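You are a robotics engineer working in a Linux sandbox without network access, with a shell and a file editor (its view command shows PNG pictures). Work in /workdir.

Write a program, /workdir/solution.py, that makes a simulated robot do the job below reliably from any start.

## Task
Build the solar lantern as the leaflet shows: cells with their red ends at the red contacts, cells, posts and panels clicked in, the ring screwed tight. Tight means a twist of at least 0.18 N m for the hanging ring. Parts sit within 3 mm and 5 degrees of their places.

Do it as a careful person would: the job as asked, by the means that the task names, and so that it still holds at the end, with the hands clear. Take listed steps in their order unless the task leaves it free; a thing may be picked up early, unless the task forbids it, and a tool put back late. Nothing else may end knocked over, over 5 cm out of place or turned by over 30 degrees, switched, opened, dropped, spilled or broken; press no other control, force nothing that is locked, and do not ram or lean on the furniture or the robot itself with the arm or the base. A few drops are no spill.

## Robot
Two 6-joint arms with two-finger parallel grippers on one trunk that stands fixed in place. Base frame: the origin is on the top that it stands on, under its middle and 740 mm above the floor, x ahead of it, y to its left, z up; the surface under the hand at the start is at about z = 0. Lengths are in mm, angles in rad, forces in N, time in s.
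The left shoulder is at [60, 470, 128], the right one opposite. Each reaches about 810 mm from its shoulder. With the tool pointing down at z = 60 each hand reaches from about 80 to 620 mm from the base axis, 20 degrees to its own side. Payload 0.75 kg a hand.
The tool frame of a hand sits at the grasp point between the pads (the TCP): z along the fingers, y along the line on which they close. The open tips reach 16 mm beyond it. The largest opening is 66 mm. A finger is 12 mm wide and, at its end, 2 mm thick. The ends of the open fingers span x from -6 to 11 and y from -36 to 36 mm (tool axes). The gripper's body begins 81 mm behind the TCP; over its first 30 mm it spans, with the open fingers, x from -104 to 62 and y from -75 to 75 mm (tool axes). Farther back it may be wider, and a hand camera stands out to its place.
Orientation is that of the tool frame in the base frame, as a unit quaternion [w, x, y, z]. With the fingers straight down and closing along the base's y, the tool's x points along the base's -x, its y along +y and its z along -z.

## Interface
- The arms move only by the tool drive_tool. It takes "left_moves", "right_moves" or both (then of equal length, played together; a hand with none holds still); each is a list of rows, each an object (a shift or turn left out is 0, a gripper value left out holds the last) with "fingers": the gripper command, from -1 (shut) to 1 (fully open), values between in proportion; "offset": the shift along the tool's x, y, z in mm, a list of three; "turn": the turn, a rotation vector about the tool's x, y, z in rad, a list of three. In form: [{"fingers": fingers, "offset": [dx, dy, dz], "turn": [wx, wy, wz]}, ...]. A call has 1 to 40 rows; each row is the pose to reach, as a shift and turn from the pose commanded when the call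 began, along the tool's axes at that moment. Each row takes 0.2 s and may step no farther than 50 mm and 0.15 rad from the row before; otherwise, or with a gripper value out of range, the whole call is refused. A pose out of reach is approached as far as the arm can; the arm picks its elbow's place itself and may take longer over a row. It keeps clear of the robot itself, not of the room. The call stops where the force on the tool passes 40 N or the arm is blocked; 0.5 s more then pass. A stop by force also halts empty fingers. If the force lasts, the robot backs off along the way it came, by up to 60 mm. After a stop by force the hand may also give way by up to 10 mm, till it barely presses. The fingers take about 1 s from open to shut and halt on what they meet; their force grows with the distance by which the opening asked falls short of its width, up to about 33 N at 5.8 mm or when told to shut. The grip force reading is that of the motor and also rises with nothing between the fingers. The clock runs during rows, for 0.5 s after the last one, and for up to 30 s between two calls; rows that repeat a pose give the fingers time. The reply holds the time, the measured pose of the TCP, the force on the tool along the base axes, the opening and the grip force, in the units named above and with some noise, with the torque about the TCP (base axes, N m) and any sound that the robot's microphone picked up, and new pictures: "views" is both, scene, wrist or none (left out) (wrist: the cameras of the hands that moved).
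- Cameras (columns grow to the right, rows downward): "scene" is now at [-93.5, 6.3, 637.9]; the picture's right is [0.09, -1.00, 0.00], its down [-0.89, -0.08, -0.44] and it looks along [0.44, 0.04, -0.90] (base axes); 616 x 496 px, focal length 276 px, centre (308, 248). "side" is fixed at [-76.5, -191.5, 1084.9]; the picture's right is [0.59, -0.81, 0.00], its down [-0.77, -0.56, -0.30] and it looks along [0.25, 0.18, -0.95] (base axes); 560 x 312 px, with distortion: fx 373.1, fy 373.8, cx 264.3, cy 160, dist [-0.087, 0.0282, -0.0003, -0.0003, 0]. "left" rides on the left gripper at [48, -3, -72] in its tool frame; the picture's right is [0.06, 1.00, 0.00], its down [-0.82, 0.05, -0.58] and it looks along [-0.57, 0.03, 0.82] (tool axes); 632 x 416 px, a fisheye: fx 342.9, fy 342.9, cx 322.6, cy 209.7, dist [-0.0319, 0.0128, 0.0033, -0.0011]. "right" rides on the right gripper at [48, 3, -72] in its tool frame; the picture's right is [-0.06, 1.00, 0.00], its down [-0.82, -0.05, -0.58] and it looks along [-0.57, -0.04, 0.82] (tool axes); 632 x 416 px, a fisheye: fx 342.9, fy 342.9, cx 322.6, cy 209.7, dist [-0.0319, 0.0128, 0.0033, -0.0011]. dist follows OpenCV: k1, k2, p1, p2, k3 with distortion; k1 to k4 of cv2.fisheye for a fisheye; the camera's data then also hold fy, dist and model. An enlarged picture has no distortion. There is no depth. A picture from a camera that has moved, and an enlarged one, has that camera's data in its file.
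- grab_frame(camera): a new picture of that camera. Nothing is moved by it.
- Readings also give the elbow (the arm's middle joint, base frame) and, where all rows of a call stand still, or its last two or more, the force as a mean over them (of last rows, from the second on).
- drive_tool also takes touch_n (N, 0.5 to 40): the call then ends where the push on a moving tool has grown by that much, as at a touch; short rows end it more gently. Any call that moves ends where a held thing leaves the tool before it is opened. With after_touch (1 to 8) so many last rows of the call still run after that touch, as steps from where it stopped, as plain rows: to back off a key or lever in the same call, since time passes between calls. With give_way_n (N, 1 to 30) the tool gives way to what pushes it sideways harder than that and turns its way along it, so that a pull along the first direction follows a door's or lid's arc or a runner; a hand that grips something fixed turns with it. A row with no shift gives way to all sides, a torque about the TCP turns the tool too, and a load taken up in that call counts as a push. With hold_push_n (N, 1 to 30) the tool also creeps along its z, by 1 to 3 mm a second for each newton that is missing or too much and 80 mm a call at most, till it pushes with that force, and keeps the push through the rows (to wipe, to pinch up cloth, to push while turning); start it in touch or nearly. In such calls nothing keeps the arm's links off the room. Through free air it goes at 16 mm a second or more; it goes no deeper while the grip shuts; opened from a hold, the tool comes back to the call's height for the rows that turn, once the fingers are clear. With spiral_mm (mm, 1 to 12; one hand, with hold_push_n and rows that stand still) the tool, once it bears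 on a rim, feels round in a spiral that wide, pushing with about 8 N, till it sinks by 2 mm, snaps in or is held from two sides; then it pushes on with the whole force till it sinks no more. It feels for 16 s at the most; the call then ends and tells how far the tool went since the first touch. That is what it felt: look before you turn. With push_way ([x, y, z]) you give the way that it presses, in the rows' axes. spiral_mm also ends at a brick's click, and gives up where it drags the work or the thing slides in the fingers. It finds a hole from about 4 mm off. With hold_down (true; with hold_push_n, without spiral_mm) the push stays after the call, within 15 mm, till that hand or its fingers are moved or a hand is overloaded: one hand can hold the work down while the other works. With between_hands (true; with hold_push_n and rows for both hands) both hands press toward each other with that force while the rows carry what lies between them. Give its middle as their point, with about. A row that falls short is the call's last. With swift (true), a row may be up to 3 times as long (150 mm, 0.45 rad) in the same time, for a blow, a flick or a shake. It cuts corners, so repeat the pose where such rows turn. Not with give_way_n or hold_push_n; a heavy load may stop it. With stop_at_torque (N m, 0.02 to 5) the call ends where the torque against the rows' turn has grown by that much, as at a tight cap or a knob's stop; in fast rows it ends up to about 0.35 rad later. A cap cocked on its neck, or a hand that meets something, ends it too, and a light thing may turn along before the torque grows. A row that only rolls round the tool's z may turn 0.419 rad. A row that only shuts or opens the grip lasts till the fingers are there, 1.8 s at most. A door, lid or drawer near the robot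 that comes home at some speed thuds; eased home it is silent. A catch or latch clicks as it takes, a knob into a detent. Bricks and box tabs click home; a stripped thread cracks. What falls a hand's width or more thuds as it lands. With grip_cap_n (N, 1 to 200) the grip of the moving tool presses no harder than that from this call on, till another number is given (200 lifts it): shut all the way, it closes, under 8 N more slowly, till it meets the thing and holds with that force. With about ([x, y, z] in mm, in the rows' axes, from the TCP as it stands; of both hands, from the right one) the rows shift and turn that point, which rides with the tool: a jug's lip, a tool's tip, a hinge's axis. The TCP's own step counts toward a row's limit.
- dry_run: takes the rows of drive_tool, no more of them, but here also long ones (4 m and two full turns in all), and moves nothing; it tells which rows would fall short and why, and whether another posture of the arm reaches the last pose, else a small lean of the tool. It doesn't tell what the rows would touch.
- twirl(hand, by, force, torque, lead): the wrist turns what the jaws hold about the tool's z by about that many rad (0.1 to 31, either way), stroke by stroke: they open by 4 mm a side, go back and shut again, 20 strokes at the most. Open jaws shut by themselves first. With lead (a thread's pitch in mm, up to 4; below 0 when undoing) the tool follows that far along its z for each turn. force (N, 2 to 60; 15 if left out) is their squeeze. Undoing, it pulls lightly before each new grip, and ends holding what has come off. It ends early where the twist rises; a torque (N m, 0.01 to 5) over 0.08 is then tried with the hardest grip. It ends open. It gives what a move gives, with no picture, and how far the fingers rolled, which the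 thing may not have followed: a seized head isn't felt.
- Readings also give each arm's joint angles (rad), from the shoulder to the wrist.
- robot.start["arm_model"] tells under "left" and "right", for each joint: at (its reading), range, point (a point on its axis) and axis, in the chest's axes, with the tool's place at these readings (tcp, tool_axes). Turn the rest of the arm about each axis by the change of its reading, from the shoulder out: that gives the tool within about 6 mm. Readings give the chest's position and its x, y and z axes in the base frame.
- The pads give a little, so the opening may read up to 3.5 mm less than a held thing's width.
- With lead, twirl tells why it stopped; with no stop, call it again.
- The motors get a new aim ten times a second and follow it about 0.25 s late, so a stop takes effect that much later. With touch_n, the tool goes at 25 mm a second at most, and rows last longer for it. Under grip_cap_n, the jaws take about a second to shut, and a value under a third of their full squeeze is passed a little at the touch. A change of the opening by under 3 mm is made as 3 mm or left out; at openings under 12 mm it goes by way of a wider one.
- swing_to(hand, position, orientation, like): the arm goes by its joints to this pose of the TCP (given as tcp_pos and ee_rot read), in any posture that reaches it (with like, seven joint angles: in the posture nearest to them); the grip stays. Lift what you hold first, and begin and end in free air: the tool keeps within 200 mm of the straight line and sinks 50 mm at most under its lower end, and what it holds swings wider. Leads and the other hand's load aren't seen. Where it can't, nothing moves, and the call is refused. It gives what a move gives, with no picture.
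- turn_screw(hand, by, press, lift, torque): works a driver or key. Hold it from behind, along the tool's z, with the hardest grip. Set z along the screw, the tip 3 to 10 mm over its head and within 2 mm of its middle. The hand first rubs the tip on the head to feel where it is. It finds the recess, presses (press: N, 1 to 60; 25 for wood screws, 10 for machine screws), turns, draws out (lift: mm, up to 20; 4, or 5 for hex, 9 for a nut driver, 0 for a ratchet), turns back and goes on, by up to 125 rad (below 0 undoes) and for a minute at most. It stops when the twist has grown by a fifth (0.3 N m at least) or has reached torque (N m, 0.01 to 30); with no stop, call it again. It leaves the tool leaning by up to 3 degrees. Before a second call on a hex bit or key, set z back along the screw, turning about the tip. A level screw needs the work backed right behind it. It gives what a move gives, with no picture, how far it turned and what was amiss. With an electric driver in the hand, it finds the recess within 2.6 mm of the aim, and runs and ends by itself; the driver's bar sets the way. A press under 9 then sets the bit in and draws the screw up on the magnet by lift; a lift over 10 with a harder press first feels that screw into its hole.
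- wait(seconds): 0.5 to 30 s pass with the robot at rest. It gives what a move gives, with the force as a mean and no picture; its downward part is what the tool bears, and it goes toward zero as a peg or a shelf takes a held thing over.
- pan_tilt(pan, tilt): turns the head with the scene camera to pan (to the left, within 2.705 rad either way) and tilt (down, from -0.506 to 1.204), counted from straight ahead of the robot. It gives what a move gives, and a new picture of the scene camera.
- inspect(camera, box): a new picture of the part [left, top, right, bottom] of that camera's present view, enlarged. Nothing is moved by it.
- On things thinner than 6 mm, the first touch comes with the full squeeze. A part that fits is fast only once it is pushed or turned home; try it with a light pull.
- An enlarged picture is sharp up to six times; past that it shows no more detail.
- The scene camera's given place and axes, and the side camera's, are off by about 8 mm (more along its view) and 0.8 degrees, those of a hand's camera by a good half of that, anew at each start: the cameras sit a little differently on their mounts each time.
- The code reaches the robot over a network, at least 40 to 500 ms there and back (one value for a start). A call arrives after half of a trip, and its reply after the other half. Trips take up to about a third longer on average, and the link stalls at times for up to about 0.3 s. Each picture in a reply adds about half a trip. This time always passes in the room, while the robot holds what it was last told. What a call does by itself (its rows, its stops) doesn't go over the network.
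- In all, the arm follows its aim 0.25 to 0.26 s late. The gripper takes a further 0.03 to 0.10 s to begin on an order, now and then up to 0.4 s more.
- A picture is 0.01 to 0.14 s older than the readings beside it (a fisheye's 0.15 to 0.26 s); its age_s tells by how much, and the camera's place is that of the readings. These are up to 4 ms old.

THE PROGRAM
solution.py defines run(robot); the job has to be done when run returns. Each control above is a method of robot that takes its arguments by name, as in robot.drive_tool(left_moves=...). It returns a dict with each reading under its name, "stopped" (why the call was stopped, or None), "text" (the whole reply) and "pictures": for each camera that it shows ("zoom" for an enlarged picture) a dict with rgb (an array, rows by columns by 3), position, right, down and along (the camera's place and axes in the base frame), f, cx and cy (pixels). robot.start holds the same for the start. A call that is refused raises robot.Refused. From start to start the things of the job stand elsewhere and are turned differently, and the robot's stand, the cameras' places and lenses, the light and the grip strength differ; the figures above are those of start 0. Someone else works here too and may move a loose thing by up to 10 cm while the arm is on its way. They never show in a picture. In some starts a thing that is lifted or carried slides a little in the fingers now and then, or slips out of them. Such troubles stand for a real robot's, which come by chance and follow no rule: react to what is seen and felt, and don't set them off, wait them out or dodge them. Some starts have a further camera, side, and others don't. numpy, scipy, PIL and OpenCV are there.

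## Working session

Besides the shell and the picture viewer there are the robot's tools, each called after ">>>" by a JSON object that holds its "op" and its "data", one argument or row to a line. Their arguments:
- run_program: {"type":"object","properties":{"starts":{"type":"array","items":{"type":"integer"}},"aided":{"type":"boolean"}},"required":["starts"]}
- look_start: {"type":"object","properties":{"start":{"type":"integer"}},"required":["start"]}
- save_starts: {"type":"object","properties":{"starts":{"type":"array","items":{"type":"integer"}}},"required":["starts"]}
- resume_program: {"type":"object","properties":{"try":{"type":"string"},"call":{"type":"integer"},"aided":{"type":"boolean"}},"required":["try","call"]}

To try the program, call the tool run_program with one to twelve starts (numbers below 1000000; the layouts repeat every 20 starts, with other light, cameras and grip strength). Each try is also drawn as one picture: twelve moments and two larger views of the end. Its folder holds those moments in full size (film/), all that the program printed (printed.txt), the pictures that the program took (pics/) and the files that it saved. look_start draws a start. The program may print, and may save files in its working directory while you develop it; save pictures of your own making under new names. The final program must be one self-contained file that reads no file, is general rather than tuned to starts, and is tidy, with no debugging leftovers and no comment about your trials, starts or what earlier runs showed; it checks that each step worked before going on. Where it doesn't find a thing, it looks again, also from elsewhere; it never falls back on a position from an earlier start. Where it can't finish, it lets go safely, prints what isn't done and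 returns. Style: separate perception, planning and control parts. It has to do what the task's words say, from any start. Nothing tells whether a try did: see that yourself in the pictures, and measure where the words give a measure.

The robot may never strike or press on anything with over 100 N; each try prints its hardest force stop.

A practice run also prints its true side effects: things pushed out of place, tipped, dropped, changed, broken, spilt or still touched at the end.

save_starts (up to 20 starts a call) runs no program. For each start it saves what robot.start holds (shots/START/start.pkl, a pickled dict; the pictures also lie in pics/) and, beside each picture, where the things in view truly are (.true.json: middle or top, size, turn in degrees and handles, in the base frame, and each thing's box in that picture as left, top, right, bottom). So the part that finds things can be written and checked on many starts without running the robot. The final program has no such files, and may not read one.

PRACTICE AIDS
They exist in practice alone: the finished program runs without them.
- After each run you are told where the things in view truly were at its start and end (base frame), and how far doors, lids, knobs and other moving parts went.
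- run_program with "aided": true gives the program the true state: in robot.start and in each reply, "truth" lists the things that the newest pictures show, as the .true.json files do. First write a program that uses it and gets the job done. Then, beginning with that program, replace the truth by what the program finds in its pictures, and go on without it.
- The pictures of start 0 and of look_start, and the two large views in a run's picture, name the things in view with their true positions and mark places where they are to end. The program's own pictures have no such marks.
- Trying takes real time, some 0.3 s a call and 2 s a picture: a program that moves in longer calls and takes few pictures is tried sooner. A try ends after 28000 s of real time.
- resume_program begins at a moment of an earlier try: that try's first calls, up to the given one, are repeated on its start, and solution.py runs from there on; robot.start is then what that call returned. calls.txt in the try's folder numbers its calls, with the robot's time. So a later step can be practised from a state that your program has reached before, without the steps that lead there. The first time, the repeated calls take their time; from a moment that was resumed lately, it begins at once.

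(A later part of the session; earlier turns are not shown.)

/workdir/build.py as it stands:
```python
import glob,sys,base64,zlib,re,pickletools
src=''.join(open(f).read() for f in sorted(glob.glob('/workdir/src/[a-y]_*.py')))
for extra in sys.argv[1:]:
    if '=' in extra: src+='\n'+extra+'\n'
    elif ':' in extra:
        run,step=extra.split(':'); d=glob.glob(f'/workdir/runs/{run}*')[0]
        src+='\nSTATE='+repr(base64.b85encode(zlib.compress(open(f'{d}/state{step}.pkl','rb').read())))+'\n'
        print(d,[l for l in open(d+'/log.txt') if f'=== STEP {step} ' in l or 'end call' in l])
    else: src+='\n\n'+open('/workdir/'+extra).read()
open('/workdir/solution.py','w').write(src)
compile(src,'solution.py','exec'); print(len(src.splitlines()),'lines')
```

```bash
cd /workdir && cat > lg.sh <<'EOF'
#!/bin/bash
# lg.sh RUN FROM [TO]
sed -n "/=== STEP $2 /,/=== STEP ${3:-99} /p" /workdir/runs/$1*/log.txt | sed 's/; scene.*//; s/  */ /g; s/ [0-9]*s\]/]/; s/\[ /[/g; s/ Room//; s/refine/R/' | grep -v "${4:-XXXX}" | cut -c1-${W:-200}
EOF
chmod +x lg.sh; ./lg.sh 019 1 2 | sed -n '9,14p';  ./lg.sh 019 2 99 'jaws\|> take\|> insert\|> release' | head -120
```

```text
[153] < slide (48.4,318.8,32.1 y90.7 l158.3) miss [-0.39 -0.3 0.81][0.24 0.26 -0.03] F[-1. -0.8 2.7] w29.8
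[154] < jaws 0 16.60 F[0. -0.2 3.8] w16.6
[155] < slide (48.6,321.0,43.8 y90.9 l168.3) miss [0.91 -0.32 -0.1 ][0.17 0.18 -0.03] F[0.7 -5.9 -0.1] w16.6
[156] < slide (48.3,301.6,43.8 y90.9 l168.3) miss [0.05 -0.18 -0.26][0.03 0.08 0.39] F[0. 5.5 -1.8] w16.6
[157] < slide (48.3,301.6,63.8 y91.0 l157.9) miss [-0.54 1.77 0.34][0.45 0.31 -0.03] F[0.5 5.5 -2.7] w16.6
[159] R [2] cell 0.99/294 ; pinch -0.3 0.2 -0.0 |0.6 0.8 0.3
[202] === STEP 2 call 202 real 152
[202] > install deck (0.0,0.0,23.0 y0.0 l0.0)
[203] < travel (340.0,423.1,240.0 y170.5 l180.0) miss [0.08 -1.45 0.37][-0.12 -0.13 -0.22] F[7. -1.3 4.3] w42.6
[205] < travel (123.3,-201.9,85.2 y29.5 l159.0) miss [0.04 -0.62 0.74][-0.31 0.12 -0.13] F[0.7 0.3 2.4] w65.9
[208] R [19] deck 0.97/560 ; deck 0.3 -0.4 -0.2 |0.2 -0.0 0.1
[210] < slide (115.0,-206.7,61.6 y29.6 l159.1) miss [-0.34 0.08 0.15][-0.19 0.16 -0.14] F[0.9 0.4 2.6] w38.1
[211] < slide (108.8,-210.2,42.9 y29.6 l159.1) miss [-0.27 -0.8 0.89][-0.08 0.12 0.02] F[1.6 0.7 3.7] w38.1
[213] < slide (108.5,-211.0,68.6 y29.7 l158.9) miss [-0.18 -1.8 -1.35][-0.61 0.14 0.06] F[0.7 0. -5.5] w25.0
[215] R [20] deck 0.87/236 ; pinch -0.3 -0.2 -0.1 |-0.1 0.1 -0.1
[217] < travel (221.7,56.5,205.6 y-141.2 l158.7) miss [-0.24 -0.53 -0.44][0.36 0.04 -0.05] F[-3.2 -10.9 -4.9] w25.0 load(-0.7,-0.5,169.6 y180.0 l0.4)
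[220] R [21, 22] base 0.79/960, deck 0.92/719 ; base -0.0 -0.6 1.4 |-0.1 -0.1 -0.2; pinch 0.2 0.1 -0.1 |0.0 -0.2 0.1
[221] < slide (221.4,56.9,200.2 y-141.2 l159.2) miss [-0.49 0.39 -0.72][-0.13 0.01 -0.04] F[-3.7 -13.5 -5. ] w25.0 load(-0.2,-0.8,162.3 y180.0 l0.1)
[224] R [23, 24] base 0.82/610, deck 0.90/431 ; base -0.1 0.6 0.4 |-0.1 -0.0 0.0; pinch 0.0 0.1 0.1 |0.1 0.1 -0.0
[233] < trim (222.0,57.0,196.3 y-141.2 l159.1) 0.94 point miss [-0.3 0.34 3.65] F[1.4 6.4 1.5] w25.0 load(-0.3,-0.6,163.6 y180.0 l0.4)
[236] R [25, 26] base 0.78/952, deck 0.93/729 ; base 0.0 -0.4 1.4 |-0.1 -0.1 0.0; pinch -0.0 -0.1 -0.1 |-0.1 -0.1 -0.0
[241] < trim (221.5,57.0,197.2 y-141.2 l159.1) 1.46 point miss [-0.15 0.23 1.36] F[1.6 8.5 3.2] w25.0 load(-0.1,-0.4,161.4 y-179.9 l0.2)
[244] R [27, 28] base 0.78/954, deck 0.94/736 ; base 0.1 -0.2 1.4 |-0.1 -0.1 -0.0; pinch 0.0 -0.0 0.0 |-0.0 -0.0 -0.0
[246] < trim (221.4,56.9,197.3 y-141.3 l159.2) 0.24 point miss [-0.09 0.1 1.18] F[1.4 6.1 1.1] w25.0 load(0.1,-0.4,161.2 y-179.9 l0.2)
[247] < dip 6.18 F[-1. -4.6 -1.2] w25.0 load(-1.3,-0.9,154.3 y-179.8 l0.6)
[248] < slide (221.4,56.9,57.3 y-141.3 l159.2) miss [1.09 1.37 10.64][0.77 -0.54 0.34] F[-1.3 -0.1 15.7] w25.0 load(-1.6,1.7,30.7 y-179.7 l0.9)
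[251] R [29, 30] base 0.72/581, deck 0.83/643 ; base -0.5 0.7 0.5 |-0.1 -0.2 -0.1; pinch -0.0 -0.0 -0.0 |0.0 0.8 -0.2
[252] < relax F[-0.7 -1.4 -0.7] w25.0 load(-0.8,0.6,31.8 y-179.4 l0.2)
[254] < slide (211.0,48.8,105.4 y-141.0 l158.3) miss [0.15 0.82 0.9 ][0.47 0.06 -0.07] F[0.5 1.1 -3.5] w28.8
[258] R [31, 32] deck 0.96/575, base 0.97/673, cell 0.00/0, cell 0.00/0 ; base 0.1 -0.5 -0.1 |-0.1 -0.1 -0.1; deck -0.2 0.1 -0.7 |-0.2 -0.2 -0.1
[258] truth: cell [5.06 -1.53 -0.85] y-0.9
[258] === STEP 3 call 258 real 206
[258] > install LED column (0.0,0.0,51.0 y0.0 l0.0)
[259] < travel (267.9,-322.1,103.9 y-138.8 l167.3) miss [-0.08 -0.94 0.14][-0.08 0.04 -0.06] F[-0.2 0. 3.3] w50.9
[262] R [33] LED column 0.94/346 ; LED column -1.5 -0.1 -0.3 |-0.2 0.4 3.0
[264] < slide (264.3,-324.9,79.3 y-135.7 l167.7) miss [0.06 0.74 0.38][0.07 0.05 0.32] F[0.6 0.6 3.4] w36.8
[265] < slide (261.3,-327.9,59.7 y-135.7 l167.7) miss [0.18 -0.02 -0.15][0.07 -0.17 0.23] F[0. 1.1 2.8] w36.8
[267] < slide (260.9,-328.2,84.0 y-135.5 l167.7) miss [-0.06 -0.55 0.2 ][-0.15 -0.05 -0.12] F[0.2 0.1 -4.8] w22.7
[269] R [34] LED column 0.92/364 ; pinch -0.8 -0.1 1.0 |-0.2 -0.2 0.5
[270] < travel (223.6,53.6,223.7 y99.1 l168.2) miss [-0.31 -0.18 -1.08][-0.16 0.06 -0.02] F[-4.5 -13.7 -7. ] w22.7 load(0.8,-0.8,168.9 y180.0 l0.2)
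[273] R [35, 36] deck 0.91/435, base 1.00/319, LED column 0.93/478 ; base 1.4 -0.2 -0.3 |-0.1 -0.2 0.0; pinch 0.0 0.1 -0.4 |0.1 -0.1 -0.2
[274] < slide (223.3,51.9,215.6 y98.9 l168.0) miss [-0.55 -0.48 -0.83][-0.07 -0. 0.07] F[5.4 16.3 4.6] w22.7 load(0.7,-0.8,162.2 y-179.9 l0.1)
[277] R [37, 38] deck 0.90/447, base 0.99/321, LED column 0.94/608 ; base -0.1 -0.2 -0.2 |-0.1 -0.2 0.0; pinch 0.1 0.1 -0.5 |0.0 -0.0 -0.1
[280] < trim (223.1,51.9,212.2 y98.8 l168.0) 1.43 point miss [-0.21 -0.5 4.11] F[-3.2 -10.2 -5.3] w22.7 load(0.8,-0.5,164.1 y-179.7 l0.0)
[283] R [39, 40] deck 0.91/442, base 0.99/318, LED column 0.95/604 ; base 0.2 0.2 -0.2 |-0.1 -0.1 0.0; pinch -0.0 -0.0 0.1 |0.0 0.0 0.1
[289] < trim (223.4,51.7,212.2 y98.9 l168.0) 1.09 point miss [0.37 -0.4 5.07] F[1. 4.6 1.3] w22.7 load(0.7,0.1,165.1 y-179.8 l0.2)
[292] R [41, 42] deck 0.91/442, base 0.99/315, LED column 0.95/596 ; base -0.1 -0.6 -0.2 |-0.1 -0.1 -0.0; pinch -0.0 -0.0 0.1 |0.0 -0.0 0.1
[302] < trim (222.8,51.7,212.3 y99.0 l167.9) 0.72 point miss [0.77 -0.35 5.67] F[-1.3 -2.2 -1.3] w22.7 load(0.7,0.5,165.7 y-179.9 l0.2)
[303] < dip 10.67 F[-4.1 -12.3 -4.4] w22.7 load(0.5,0.7,152.5 y-179.9 l1.1)
[304] < slide (222.8,51.7,100.3 y99.0 l167.9) miss [-0.02 0.74 2.03][0.31 0.11 -0.02] F[-1. 0.8 6.8] w22.4 load(-1.0,0.0,50.1 y180.0 l0.3)
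[307] R [43, 44] deck 0.95/707, base 0.99/383, LED column 0.85/251 ; base -0.6 0.4 0.2 |-0.2 -0.1 -0.0; pinch 0.1 0.0 -0.2 |-0.0 -0.1 0.6
[308] < relax F[2.6 6.5 0.8] w22.4 load(-0.8,-0.1,50.0 y179.3 l0.3)
[310] < slide (224.4,44.3,141.5 y98.8 l167.5) miss [-0.34 0.27 1.46][0.21 0.03 0.02] F[-0.2 0.5 -4.4] w27.5
[314] R [45, 46] deck 0.98/891, base 0.97/378, cell 0.00/0, cell 0.00/0, LED column 0.73/267 ; base -0.4 -0.0 0.4 |-0.2 -0.1 -0.0; LED column 1.0 0.5 -0.9 |-0.0 -0.6 -3.5
[314] truth: LED column [5.05 -2.71 -1.26] y-3.8
[314] === STEP 4 call 314 real 256
[314] > install mirror cone (0.0,0.0,107.0 y0.0 l0.0)
[315] < travel (203.3,-319.5,73.5 y-120.6 l168.7) miss [1.27 0.66 -0.02][-0.04 0.04 -0.24] F[2.7 5.6 -1.7] w49.6
[318] R [47] mirror cone 0.88/254 ; mirror cone -0.7 -0.0 -0.6 |-0.3 -0.2 -0.0
[320] < slide (201.6,-323.2,48.3 y-120.6 l168.5) miss [-0.42 0.15 -0.08][-0.09 -0.17 0.2 ] F[-0.5 0.4 3.1] w57.6
[321] < slide (199.7,-326.7,28.7 y-120.6 l168.5) miss [-0.2 0.38 0.63][-0.01 -0.07 0.25] F[-0.4 0.4 3.8] w57.6
[323] < slide (199.6,-326.7,53.9 y-120.3 l168.3) miss [0.4 -0.57 0.4 ][-0.22 -0.08 -0.15] F[0.5 0.1 -4.5] w45.1
[325] R [48] mirror cone 0.65/231 ; pinch -0.4 -0.0 -0.4 |-0.7 0.5 0.5
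[326] < travel (218.1,57.1,192.2 y9.2 l169.0) miss [0.15 0.26 -0.56][0.01 0.24 -0.08] F[-4.9 -15.1 -6. ] w45.1 load(-0.0,-0.3,169.4 y89.9 l0.2)
[329] R [49, 50] deck 0.98/536, base 1.00/290, LED column 0.20/1, mirror cone 0.50/134 ; base 0.1 -0.2 0.3 |-0.1 -0.1 0.0; pinch -0.1 -0.0 0.0 |-0.1 0.0 0.1
[330] < slide (217.4,56.6,184.9 y9.3 l168.7) miss [-0.36 -0.58 0.07][0.08 0.04 -0.04] F[4.7 18.6 4. ] w45.1 load(0.6,-0.6,163.1 y90.0 l0.1)
[333] R [51, 52] deck 1.00/535, base 1.00/296, LED column 0.00/0, mirror cone 0.50/180 ; base -0.3 -0.1 0.1 |-0.2 -0.1 -0.0; pinch 0.0 0.0 -0.0 |-0.1 -0.0 0.2
[338] < trim (217.3,56.9,181.8 y9.5 l168.7) 1.16 point miss [-0.19 0.12 3.64] F[0.6 3.4 0.2] w45.1 load(-0.0,-0.3,163.6 y89.8 l0.4)
[341] R [53, 54] deck 1.00/532, base 1.00/295, LED column 0.00/0, mirror cone 0.51/182 ; base 0.0 0.1 0.2 |-0.2 -0.1 -0.0; pinch 0.0 -0.0 -0.0 |-0.1 0.1 0.2
[348] < trim (217.4,56.9,181.8 y9.8 l168.8) 11.64 point miss [0.32 0.71 -8. ] F[2.6 11.9 3.9] w45.1 load(-0.5,0.3,152.0 y90.4 l0.3)
[351] R [55, 56] deck 1.00/572, base 1.00/300, LED column 0.00/0, mirror cone 0.64/228 ; base -0.2 0.1 0.3 |-0.2 -0.1 0.1; pinch -0.0 0.0 0.0 |-0.0 -0.1 0.3
[352] < trim (217.5,57.0,182.0 y10.1 l168.7) 1.81 point miss [0.23 0.51 -9.86] F[1.8 13.1 3.8] w45.1 load(-0.4,0.2,150.1 y90.3 l0.3)
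[353] < dip -4.86 F[2.2 6.9 -1.1] w45.1 load(0.7,0.1,152.4 y90.2 l0.4)
[354] < slide (217.5,57.0,126.0 y10.1 l168.7) miss [-0.09 0.03 2.14][-0.05 -0.3 0.28] F[2.6 16.1 2.5] w45.1 load(-0.0,0.0,106.2 y90.3 l0.3)
[357] R [57, 58] deck 0.99/379, base 0.99/330, LED column 0.00/0, mirror cone 0.57/140 ; base -0.1 -0.0 0.2 |-0.0 -0.0 0.0; pinch -0.0 -0.0 0.0 |-0.0 -0.0 0.1
[358] < relax F[1.1 5.6 1.4] w45.1 load(-0.2,0.5,106.5 y90.0 l0.2)
[360] < slide (209.7,55.2,167.6 y10.2 l168.3) miss [0.41 0.22 2.36][0.31 -0.21 -0.08] F[0.3 -0.7 -4.1] w48.0
[364] R [59, 60] deck 0.99/875, base 0.96/363, cell 0.00/0, cell 0.00/0, mirror cone 0.66/169, LED column 0.00/0 ; base 0.1 0.0 1.0 |-0.3 -0.2 -0.1; mirror cone -0.0 -0.1 -1.6 |0.5 -0.3 0.0
[364] truth: LED column [4.65 -2.38 -0.67] y-3.9
[364] === STEP 5 call 364 real 305
[364] > install post (46.0,36.0,31.0 y0.0 l0.0)
[366] < travel (340.0,-422.9,240.0 y-170.5 l180.0) miss [1.63 -0.94 -0.05][0.08 0. 0. ] F[6.9 1.5 2.7] w65.9
[367] < travel (126.7,204.1,142.9 y88.8 l179.0) miss [0.34 -0.85 -0.76][0.24 -0.13 -0.3 ] F[0.4 0.1 2.5] w42.6
[370] R [61] post 0.95/604 ; post -0.5 0.8 0.8 |0.8 0.4 1.1
[372] < slide (127.8,204.5,118.7 y89.9 l179.8) miss [-0.3 -0.48 0.17][-0.1 -0.12 -0.18] F[-0.5 -1.7 3.1] w24.3
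[373] < slide (127.8,204.6,98.7 y89.9 l179.8) miss [-0.12 -0.02 -0.14][-0.32 -0.17 -0.19] F[-0.3 -0.3 2.5] w24.3
[375] < slide (127.7,205.1,122.5 y89.8 l179.7) miss [0.1 -0.72 -0.35][-0.05 -0.02 0.02] F[0.3 0.3 -5.2] w11.2
[377] R [62] post 0.89/630 ; pinch -0.8 0.1 -0.4 |-0.1 -0.6 0.1
[378] < travel (265.0,16.8,138.7 y98.7 l179.6) miss [0.24 0.14 0.19][-0.05 0.29 0.23] F[0.7 -1.4 3.1] w11.2 load(46.0,35.7,49.2 y-179.8 l0.3)
[381] R [63, 64] deck 0.99/617, post 0.92/332 ; base 0.6 0.5 1.1 |-0.1 -0.2 -0.0; pinch 0.3 -0.0 1.4 |-0.0 0.3 -0.1
[382] < slide (265.3,15.9,133.0 y98.6 l179.7) miss [0.52 0.34 1.85][0.05 0.1 -0.1 ] F[3.5 -7.1 2.1] w11.2 load(45.7,36.4,43.9 y179.9 l0.1)
[383] < slide (265.3,15.9,133.0 y98.6 l179.7) miss [-0.1 0.24 -1.57][0.09 -0.13 -0.12] F[5. -8.2 1.4] w11.2 load(45.7,36.1,40.4 y179.9 l0.2)
[384] < slide (265.3,15.9,133.0 y98.6 l179.7) miss [0.62 -0.86 1.19][-0.31 -0.06 0.02] F[0.8 -0.3 -0.6] w11.2 load(47.5,36.5,43.2 y-180.0 l0.3)
[387] R [65, 66] deck 0.98/626, post 0.91/330 ; base -0.2 0.1 0.5 |-0.1 -0.2 -0.0; pinch 0.2 -0.0 -1.2 |-0.0 -0.6 0.2
[393] < trim (265.4,15.8,128.2 y98.8 l179.5) 1.47 point miss [0.44 -1.43 7.24] F[0. -1.6 -0.7] w11.2 load(47.5,36.2,46.2 y179.9 l0.8)
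[396] R [67, 68] deck 0.98/625, post 0.93/347 ; base 0.1 -0.1 0.9 |-0.1 -0.2 0.0; pinch 0.1 -0.0 -0.6 |-0.0 -0.0 0.1
[396] < trim (265.4,15.6,128.0 y98.9 l179.5) 0.00 point miss [0.55 -1.29 7.61] F[0.7 -2.2 -2.2] w11.2 load(47.4,36.3,46.6 y179.8 l0.9)
[397] < dip 12.61 F[-2.4 6.1 -0.3] w11.2 load(45.1,35.9,33.9 y179.8 l0.7)
[398] < slide (265.4,15.6,117.0 y98.9 l179.5) miss [0.05 0.5 3.65][-0.44 -0.38 -0.15] F[5. -10. 1.5] w11.2 load(46.3,36.6,31.6 y179.8 l0.6)
[401] R [69, 70] deck 0.95/582, post 0.90/359 ; base -0.4 0.3 0.7 |-0.1 -0.1 0.3; pinch -0.2 0.1 -0.1 |0.1 0.1 -0.1
[402] < press 6 F[-0.3 1.1 10.2] w11.2 load(46.7,35.9,31.7 y179.7 l0.5)
[403] < press 10 F[1.8 -5.2 14.6] w11.2 load(46.4,35.9,31.7 y179.5 l0.4)
[404] CALL drive_tool None ['heard: snap']
[404] < press 14 F[-1.7 4.4 13.9] w11.2 load(46.4,36.1,30.9 y179.5 l0.4)
[405] < relax F[-3.3 7.6 -4.5] w11.2 load(46.1,35.6,30.9 y179.7 l0.2)
[407] < slide (264.6,16.8,159.7 y98.7 l179.6) miss [0.29 0.48 2.73][-0.21 -0.22 0.01] F[-0.9 1.3 -4.3] w14.1
[411] R [71, 72] deck 0.97/560, base 0.95/403, cell 0.00/0, cell 0.00/0, post 0.90/510, mirror cone 0.48/149, LED column 0.66/51 ; base -0.4 -0.3 0.2 |-0.2 0.5 0.1; post -0.1 0.2 1.5 |-0.4 0.5 -0.2
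[411] truth: LED column [4.21 -1.82 -0.93] y-3.5
[411] === STEP 6 call 411 real 362
[411] > install post (46.0,-36.0,31.0 y0.0 l0.0)
[412] < travel (127.2,253.3,142.8 y90.5 l178.5) miss [-0.45 -0.23 0.08][0.12 -0.01 -0.05] F[0.3 -0.9 3.4] w37.1
[415] R [73] post 0.93/494 ; post -1.8 0.8 0.3 |0.8 1.0 -0.9
[417] < slide (128.4,254.0,118.2 y89.7 l179.9) miss [0.43 -0.5 -0.43][0.1 -0.05 0.01] F[0. -0.5 3.3] w24.3
[418] < slide (128.4,254.0,98.2 y89.7 l179.9) miss [-0.02 0.57 0.24][0.09 -0.04 -0. ] F[0.6 -1.5 3.7] w24.3
[420] < slide (128.3,254.5,123.3 y89.7 l179.8) miss [-0.1 0.47 0.04][0.13 0.14 -0.06] F[0.9 1.1 -4.9] w11.2
[422] R [74] post 0.91/680 ; pinch 0.7 0.1 -0.2 |0.3 -0.2 -0.2
[423] < travel (194.9,4.2,138.8 y98.8 l179.3) miss [-0.64 -0.09 -0.36][-0.03 0.14 0.4 ] F[0.5 -2. 3.7] w11.2 load(45.9,-37.0,48.6 y-179.6 l0.1)
[426] R [75, 76] deck 0.90/545, post 0.90/273 ; base 0.2 0.1 0.4 |-0.0 -0.0 -0.0; pinch 0.1 -0.1 0.0 |-0.1 -0.0 0.1
[427] < slide (194.3,4.7,131.5 y98.9 l179.8) miss [0.43 -0.2 0.38][0.08 -0.03 0.16] F[4.6 -13.1 1.3] w11.2 load(46.2,-35.6,42.4 y-179.8 l0.1)
[430] R [77, 78] deck 0.88/530, post 0.92/287 ; base 0.5 0.0 0.5 |-0.1 -0.1 -0.1; pinch -0.2 0.0 1.4 |0.0 0.5 -0.2
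[436] < trim (194.4,4.7,130.2 y98.7 l179.7) 1.42 point miss [0.58 -0.56 2.37] F[0.7 -1.7 0.5] w11.2 load(46.7,-35.5,41.4 y-179.9 l0.2)
[439] R [79, 80] deck 0.89/545, post 0.88/265 ; base -0.0 0.4 -0.1 |-0.0 -0.1 -0.0; pinch 0.2 -0.0 -0.7 |-0.1 -0.6 0.2
[440] < trim (194.6,4.4,128.8 y98.8 l179.7) 0.74 point miss [0.25 -0.59 3.96] F[-0.7 0.5 -1.2] w11.2 load(46.6,-35.8,43.0 y179.9 l0.4)
[443] R [81, 82] deck 0.90/547, post 0.89/276 ; base -0.2 -0.1 -0.1 |-0.0 -0.1 0.0; pinch 0.0 0.0 -0.3 |-0.0 -0.0 0.0
[443] < trim (194.6,4.5,128.5 y98.8 l179.7) 0.00 point miss [0.38 -0.7 4.31] F[1. -0.4 -0.9] w11.2 load(46.8,-35.7,43.3 y179.9 l0.4)
[444] < dip 9.31 F[-2. 3.5 0.4] w11.2 load(46.2,-35.7,35.1 y179.9 l0.4)
```

```bash
cd /workdir && ls && wc -l src/*.py z_dev.py x_job.py x_t.py build.py
```

```text
base0.py
build.py
dev.py
ds
jl.py
lg.sh
mont.py
old
ov.py
pics
runs
shots
solution.py
src
start0
t_cal.py
t_dim.py
t_f2.py
t_find.py
t_finger.py
t_grip.py
t_j.py
t_leaf.py
t_mod.py
t_plan.py
t_route.py
t_tip.py
t_why.py
v
x_cal.py
x_job.py
x_t.py
x_tiles.py
z_dev.py
  218 src/a_geom.py
  205 src/b_kit.py
  329 src/c_track.py
  224 src/d_find.py
  288 src/e_kin.py
  178 src/f_arm.py
  117 src/g_bench.py
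   88 src/h_job.py
  101 z_dev.py
   33 x_job.py
   21 x_t.py
   11 build.py
 1813 total
```

```bash
cd /workdir && cat src/a_geom.py src/b_kit.py
```

```text
import copy
from dataclasses import dataclass

import cv2
import numpy as np
from scipy.optimize import least_squares
from scipy.spatial.transform import Rotation

# ---------------------------------------------------------------- geometry


def rot(vector):
    return cv2.Rodrigues(np.array(vector, float))[0]


def rot_x(degrees):
    return rot([np.radians(degrees), 0, 0])


def rot_y(degrees):
    return rot([0, np.radians(degrees), 0])


def rot_z(degrees):
    return rot([0, 0, np.radians(degrees)])


def rotvec(matrix):
    return Rotation.from_matrix(matrix).as_rotvec()


def from_axes(x, y, z):
    """The rotation nearest to three rounded axes."""
    u, _, v = np.linalg.svd(np.array([x, y, z], float).T)
    return u @ v


def unit(v):
    v = np.asarray(v, float)
    return v / (np.linalg.norm(v, axis=-1, keepdims=True) + 1e-12)


def wrap(degrees, period=360.0):
    return (degrees + period / 2) % period - period / 2


class Pose:
    """A rigid placement: a @ b chains two of them, a(points) maps points."""

    def __init__(self, p=(0, 0, 0), R=None):
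        self.p = np.array(p, float)
        self.R = np.eye(3) if R is None else np.array(R, float)

    def __matmul__(self, other):
        return Pose(self.R @ other.p + self.p, self.R @ other.R)

    def __call__(self, points):
        return np.asarray(points, float) @ self.R.T + self.p

    def inv(self):
        return Pose(-self.R.T @ self.p, self.R.T)

    def shifted(self, shift):
        return Pose(self.p + shift, self.R)

    def raised(self, height):
        return self.shifted([0, 0, height])

    def nudged(self, twist):
        return self @ Pose(twist[:3], rot(twist[3:]))

    def twist_to(self, other):
        step = self.inv() @ other
        return np.r_[step.p, rotvec(step.R)]

    def toward(self, other, share):
        return self.nudged(self.twist_to(other) * share)

    @property
    def yaw(self):
        return np.degrees(np.arctan2(self.R[1, 0], self.R[0, 0]))

    @property
    def lean(self):
        return np.degrees(np.arccos(np.clip(self.R[2, 2], -1, 1)))


def flat(x, y, z=0.0, yaw=0.0):
    return Pose([x, y, z], rot_z(yaw))


def gap(a, b):
    """Distance in mm and angle in degrees between two poses."""
    twist = a.twist_to(b)
    return np.linalg.norm(twist[:3]), np.degrees(np.linalg.norm(twist[3:]))


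class Solid:
    """A convex solid lofted between two outlines with equally many corners."""

    def __init__(self, lower, upper, paint, smooth=False, rims=(True, True), seen=True):
        n = len(lower)
        self.vertices = np.vstack([lower, upper]).astype(float)
        self.paint = paint
        lower, upper = self.vertices[:n], self.vertices[n:]
        nxt = np.roll(np.arange(n), -1)
        caps = [np.cross(ring - ring[0], ring[nxt] - ring[0]).sum(0) for ring in (lower, upper)]
        normals = unit(np.vstack([np.cross(upper[nxt] - lower, upper - lower[nxt])] + caps))
        anchors = np.vstack([lower, lower[:1], upper[:1]])
        outward = ((anchors - self.vertices.mean(0)) * normals).sum(1) > 0
        self.normals = np.where(outward[:, None], normals, -normals)
        self.offsets = (self.vertices @ self.normals.T).max(0)
        edges = []
        for i in range(n if seen else 0):
            edges.append((i, i + n, i, (i - 1) % n, smooth))
            if rims[0]:
                edges.append((i, nxt[i], i, n, False))
            if rims[1]:
                edges.append((i + n, nxt[i] + n, i, n + 1, False))
        self.edges = np.array(edges, int).reshape(-1, 5)

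    def skin(self):
        """Points along all edges, 3 mm apart at most."""
        lower, upper = np.split(self.vertices, 2)
        starts = np.vstack([lower, lower, upper])
        ends = np.vstack([upper, np.roll(lower, 1, 0), np.roll(upper, 1, 0)])
        return np.vstack([np.linspace(a, b, int(np.linalg.norm(b - a) / 3) + 2) for a, b in zip(starts, ends)])


def oblong(xs, ys, z):
    (x0, x1), (y0, y1) = sorted(xs), sorted(ys)
    return np.array([[x0, y0, z], [x1, y0, z], [x1, y1, z], [x0, y1, z]], float)


def circle(radius, z, corners=32):
    a = np.arange(corners) * 2 * np.pi / corners
    return np.c_[radius * np.cos(a), radius * np.sin(a), np.full(corners, float(z))]


def block(xs, ys, zs, paint, at=Pose(), **options):
    return Solid(at(oblong(xs, ys, zs[0])), at(oblong(xs, ys, zs[1])), paint, **options)


def drum(radius, zs, paint, top_radius=None, at=Pose(), corners=32, **options):
    upper = circle(radius if top_radius is None else top_radius, zs[1], corners)
    return Solid(at(circle(radius, zs[0], corners)), at(upper), paint, smooth=True, **options)


def both(half):
    return -half, half


class Shape:
    """The solids of one rigid thing, packed into arrays."""

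    def __init__(self, solids):
        self.solids = solids
        first_vertex = np.cumsum([0] + [len(s.vertices) for s in solids])
        self.first_face = np.cumsum([0] + [len(s.normals) for s in solids])[:-1]
        self.vertices = np.vstack([s.vertices for s in solids])
        self.normals = np.vstack([s.normals for s in solids])
        self.offsets = np.concatenate([s.offsets for s in solids])
        self.edges = np.vstack([s.edges + [v, v, f, f, 0]
                                for s, v, f in zip(solids, first_vertex, self.first_face)])
        self.centre = (self.vertices.min(0) + self.vertices.max(0)) / 2
        self.radius = np.linalg.norm(self.vertices - self.centre, axis=1).max()
        dots = np.vstack([s.skin() for s in solids])
        self.skin = dots[np.unique(np.round(dots / 2.5), axis=0, return_index=True)[1]]

    def cast(self, origin, rays):
        """Distance, surface normal and solid of the first hit of each ray."""
        count = len(rays)
        depth, normal, which = np.full(count, np.inf), np.zeros((count, 3)), np.zeros(count, int)
        to_centre = self.centre - origin
        near = np.flatnonzero(np.linalg.norm(np.cross(rays, to_centre), axis=1) < self.radius)
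        if len(near):
            slope = (self.normals @ rays[near].T).astype(np.float32)
            slope[np.abs(slope) < 1e-9] = 1e-9
            reach = (self.offsets - self.normals @ origin).astype(np.float32)[:, None] / slope
            entering = np.where(slope < 0, reach, -np.inf)
            enter = np.maximum.reduceat(entering, self.first_face)
            leave = np.minimum.reduceat(np.where(slope > 0, reach, np.inf), self.first_face)
            enter = np.where((enter < leave) & (enter > 0), enter, np.inf)
            depth[near], which[near] = enter.min(0), enter.argmin(0)
            normal[near] = self.normals[(entering == enter.min(0)).argmax(0)]
        return depth, normal, which

    def clearance(self, points):
        """A lower bound of each point's distance from the shape; negative inside."""
        beyond = self.normals @ points.T - self.offsets[:, None]
        return np.maximum.reduceat(beyond, self.first_face).min(0)


class Body:
    """A frame in a tree of frames, with or without a shape."""

    def __init__(self, shape=None, local=None, parent=None):
        self.shape, self.parent = shape, parent
        self.local = local or Pose()

    @property
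    def pose(self):
        return self.local if self.parent is None else self.parent.pose @ self.local

    @property
    def centre(self):
        return self.pose(self.shape.centre)

    def place(self, pose):
        self.local = pose if self.parent is None else self.parent.pose.inv() @ pose

    def attach(self, parent):
        pose = self.pose
        self.parent = parent
        self.place(pose)

    def chain(self):
        return [self] + (self.parent.chain() if self.parent else [])


# ---------------------------------------------------------------- the kit's parts and the gripper

# Red, green, blue of a face turned up, and how freely its look may vary.
PAINTS = {
    "table": (112, 120, 126, 1.6), "room": (140, 140, 135, 2.5), "slate": (85, 97, 108, 1.0),
    "green": (60, 152, 82, 1.3), "white": (208, 213, 212, 1.0), "hole": (75, 78, 78, 1.4),
    "yellow": (220, 208, 25, 1.2), "ochre": (130, 120, 15, 1.4), "gold": (205, 170, 40, 1.2),
    "red": (205, 50, 48, 1.2), "teal": (55, 165, 170, 1.2), "black": (42, 42, 41, 1.0),
    "frost": (250, 255, 255, 1.2), "grey": (150, 158, 156, 1.2), "paper": (225, 222, 210, 1.2),
    "mirror": (175, 175, 172, 1.3), "steel": (150, 155, 152, 2.0), "thread": (205, 203, 203, 1.6),
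    "rust": (170, 75, 50, 1.8), "solar": (62, 55, 72, 1.6), "groove": (22, 22, 22, 1.0),
    "casing": (62, 60, 58, 1.0),
}
SIDES = (-1, 1)
ROD_TOP = 160.0
FINGERTIP = np.array([2.0, 0.0, 16.0])
PINCH = Pose([2.0, 0.0, 10.0])
WIDEST = 66.0


def taper(lower, upper, paint, **options):
    return Solid(oblong(*lower), oblong(*upper), paint, **options)


def spot(radius, z, paint):
    return drum(radius, (z, z + 0.05), paint, corners=20, rims=(False, True))


def base_shape():
    solids = [block(both(56), both(46), (0, 5), "green"),
              drum(3, (3, 145), "steel", corners=16, rims=(False, False)),
              drum(3, (145, ROD_TOP - 1.2), "thread", corners=16, rims=(False, False)),
              drum(3, (ROD_TOP - 1.2, ROD_TOP), "thread", 2, corners=16, rims=(False, True)),
              block(both(11), (-48, -46), (9, 19), "black", seen=False)]
    for s in SIDES:
        end, side = (s * 56, s * 52.9), (s * 46, s * 42.9)
        solids += [block(end, both(46), (0, 25.7), "green"), block(both(56), side, (0, 25.7), "green"),
                   taper((end, both(46), 25.7), ((s * 56, s * 53.9), both(46), 27.1), "green"),
                   taper((both(56), side, 25.7), (both(56), (s * 46, s * 43.9), 27.1), "green")]
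        for y in (-21, 21):
            xs, ys = (s * 33.2, s * 34.8), (y - 7, y + 7)
            solids += [block(xs, ys, (5, 18), "rust" if s > 0 else "green"),
                       taper((xs, ys, 18), ((s * 33.75, xs[1]), ys, 19.2), "red" if s > 0 else "frost")]
            solids += [block((s * 23, s * 25), (y + t * 9.5, y + t * 12.5), (5, 17), "green") for t in SIDES]
    return Shape(solids)


def cell_shape():
    lying = Pose(R=rot_y(90))
    return Shape([drum(9, (-32.5, 24.3), "teal", at=lying), drum(9, (24.3, 31.3), "red", at=lying)])


def deck_shape():
    sockets = [block(both(4.4), both(4.4), (16, 16.05), "hole", at=flat(s * 46, t * 36), rims=(False, True))
               for s in SIDES for t in SIDES]
    return Shape([block(both(56), both(46), (4, 16), "white"), drum(13, (16, 28), "white"), spot(3.7, 28, "hole"),
                  block(both(52), both(42), (0, 4), "white", seen=False)] + sockets)


def column_shape():
    strips = [block((10, 12.6), both(2.2), (7.5, 49), "gold", at=flat(0, 0, 0, a)) for a in range(0, 360, 45)]
    return Shape([drum(12, (0, 56), "grey"), spot(3.9, 56, "hole")] + strips)


def cone_shape():
    return Shape([drum(23, (0, 13.9), "slate", rims=(False, False)),
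                  drum(23, (13.9, 14), "mirror", rims=(False, True)), spot(3.7, 14, "black")])


def post_shape():
    solids = [block(both(3), both(3), (8, 93), "groove"), block(both(4), both(4), (0, 8), "black")]
    for s in SIDES:
        for t in SIDES:
            rib = (s * 1.9, s * 6), (t * 1.9, t * 6)
            solids += [block(*rib, (8, 90), "black"),
                       taper((*rib, 90), ((s * 3.55, s * 6), (t * 3.55, t * 6), 93), "black")]
    return Shape(solids)


def pane_shape(width):
    return Shape([block(both(width / 2), both(1.5), (0, 83), "frost")])


def roof_shape():
    solids = [block(both(60), both(50), (5.5, 10.6), "yellow"), drum(13, (10.6, 23), "yellow"), spot(3.7, 23, "ochre")]
    for s in SIDES:
        rims = [(both(47.5), (s * y, s * (y + 2))) for y in (15.5, 44.5)]
        rims += [((t * 45.5, t * 47.5), (s * 17.5, s * 44.5)) for t in SIDES]
        solids += [block(*rim, (10.6, 12.6), "yellow", seen=False) for rim in rims]
    return Shape(solids)


def seal_shape():
    return Shape([drum(11, (0, 8), "red"), spot(4, 8, "hole")])


def ring_shape():
    section = circle(4, 0, 12) + [14.9, 0, 0]
    turns = [section @ rot_y(a).T + [0, 0, 31.3] for a in np.linspace(0, 360, 19)]
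    hoop = [Solid(a, b, "black", smooth=True, rims=(False, False)) for a, b in zip(turns, turns[1:])]
    return Shape(hoop + [drum(11, (0, 14), "black")])


def panel_shape():
    return Shape([block(both(45), both(13), (0, 5), "solar")])


def leaflet_shape():
    return Shape([block((0, 3), both(218), (0, 298), "paper", at=Pose(R=rot_y(37)))])


def foot_shape():
    return Shape([drum(110, (0, 11), "casing", corners=8, at=flat(0, 0, 0, 22.5)),
                  drum(68, (11, 80), "casing", corners=16), drum(58, (80, 160), "casing", corners=12),
                  block((-190, -70), both(55), (0, 70), "casing")])


def mast_shape():
    return Shape([drum(48, (0, 12), "grey", corners=12), block(both(20), both(20), (0, 640), "casing", at=Pose(R=rot_y(-13)))])


def finger_shape(side):
    def section(back, xs):
        return oblong(xs, (side * 0.07 * back, side * (1.3 + 0.38 * back)), FINGERTIP[2] - back)

    tip, middle, knuckle = section(0, (-3.1, 7.0)), section(34, (-13, 14.8)), section(60, (-27, 31))
    return Shape([Solid(tip, middle, "black", rims=(True, False)), Solid(middle, knuckle, "black", seen=False),
                  block((-27, 31), (side * 4, side * 26), (-44, -77), "black", seen=False)])


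def palm_shape():
    boxes = [(both(22), both(75), (-77, -110)), (both(30), both(30), (-110, -215)),
             ((-50, -107), both(22), (-103, -152)), ((-22, -50), both(12), (-112, -135))]
    return Shape([block(*box, "black", seen=False) for box in boxes])


def lens_shape():
    return Shape([block(both(9), both(9), (-17, 0), "black", seen=False)])


def hand_down(yaw, tilt=0.0):
    """Fingers down, the camera on the side named by yaw, the wrist leaning that way by tilt."""
    return rot_z(yaw) @ rot_y(tilt) @ rot_x(180)


def grip(x, z, yaw=0.0, tilt=0.0):
    """The tool's pose in a part's frame: fingertips at height z, and x along yaw from its middle."""
    R = hand_down(yaw, tilt)
    return Pose(rot_z(yaw) @ [x, 0, z] - R @ FINGERTIP, R)


def turns(step):
    return [rot_z(a) for a in np.arange(0, 360, step)]


def leaning(x, z, tilts, yaws=(0,)):
    """Grips x off a part's middle, on either side, with the wrist leaning outward and the lowest fingertip corner at z."""
    return [grip(s * x, z + 5 * np.sin(np.radians(tilt)), yaw, s * tilt)
            for yaw in yaws for tilt in tilts for s in (SIDES if x or tilt else (1,))]


@dataclass(eq=False)
class Kind:
    name: str
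    shape: Shape
    key: str            # the paint by which it is spotted
    period: float       # it looks the same after a turn by so many degrees; 0 if it is round
    rest: float         # height of its frame as it waits on a tray
    width: float = 0.0  # across the grip
    grips: tuple = ()
    alike: tuple = ()   # turns in its own frame that make no difference to the build
    entry: float = 0.0  # height over its seat at which it first meets the lantern
    marks: tuple = ()   # the kinds of part by which its seat is sighted
    click: bool = False


LEAFLET = Kind("leaflet", leaflet_shape(), "paper", 180, 0)
BASE = Kind("base", base_shape(), "green", 360, 0, 6, leaning(0, 143, (0, 20), range(0, 360, 30)), turns(360))
CELL = Kind("cell", cell_shape(), "teal", 360, 20, 18, leaning(10, -4.5, [23], (0, 180)),
            [rot_x(a) for a in (0, -4, 4)], 13, [BASE], click=True)
DECK = Kind("deck", deck_shape(), "white", 180, 8, 26, [grip(-2, 19.5, yaw, 21) for yaw in range(0, 360, 30)],
            turns(180), ROD_TOP - 23, [BASE])
COLUMN = Kind("LED column", column_shape(), "gold", 45, 8, 25, leaning(0, 36, (0, 12)), turns(45), ROD_TOP - 51, [BASE, DECK])
CONE = Kind("mirror cone", cone_shape(), "mirror", 0, 8, 46, leaning(0, 5, (0, 12)), turns(30), ROD_TOP - 107, [BASE, DECK, COLUMN])
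POST = Kind("post", post_shape(), "black", 90, 9, 12, leaning(0, 73, (0, 12)), turns(90), 8, [DECK], click=True)
WIDE_PANE = Kind("wide pane", pane_shape(85), "frost", 180, 8, 3, leaning(12, 69, (0, 15)), turns(180), 85, [DECK, POST])
NARROW_PANE = Kind("narrow pane", pane_shape(65), "frost", 180, 8, 3, leaning(0, 66, (0, 15)) + leaning(0, 52, (0, 15)),
                   turns(180), 85, [DECK, POST])
ROOF = Kind("roof", roof_shape(), "yellow", 180, 8, 26, leaning(0, 14, (0, 12), range(0, 180, 30)), turns(180),
            ROD_TOP - 118.5, [BASE, DECK, POST])
SEAL = Kind("seal", seal_shape(), "red", 0, 8, 22, leaning(0, 2, (0, 15)), turns(30), ROD_TOP - 141.5, [BASE, ROOF])
RING = Kind("ring", ring_shape(), "black", 180, 8, 8, leaning(0, 40, (0, 20)), turns(180), ROD_TOP - 149.5, [BASE, ROOF, SEAL])
PANEL = Kind("solar panel", panel_shape(), "solar", 180, 16, 26, leaning(30, 2.6, (0, 10, 20)) + leaning(38, 2.6, (0, 10)),
             turns(180), 2, [ROOF], click=True)

# The leaflet's steps: each part and its seat in the base's frame.
STEPS = ([(CELL, flat(0, y, 15)) for y in (21, -21)]
         + [(DECK, flat(0, 0, 23)), (COLUMN, flat(0, 0, 51)), (CONE, flat(0, 0, 107))]
         + [(POST, flat(s * 46, t * 36, 31)) for s in (1, -1) for t in (1, -1)]
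         + [(WIDE_PANE, flat(0, t * 36, 39)) for t in (1, -1)]
         + [(NARROW_PANE, flat(s * 46, 0, 39, 90)) for s in (1, -1)]
         + [(ROOF, flat(0, 0, 118.5)), (SEAL, flat(0, 0, 141.5)), (RING, flat(0, 0, 149.5))]
         + [(PANEL, flat(0, y, 129.1)) for y in (31, -31)])
```

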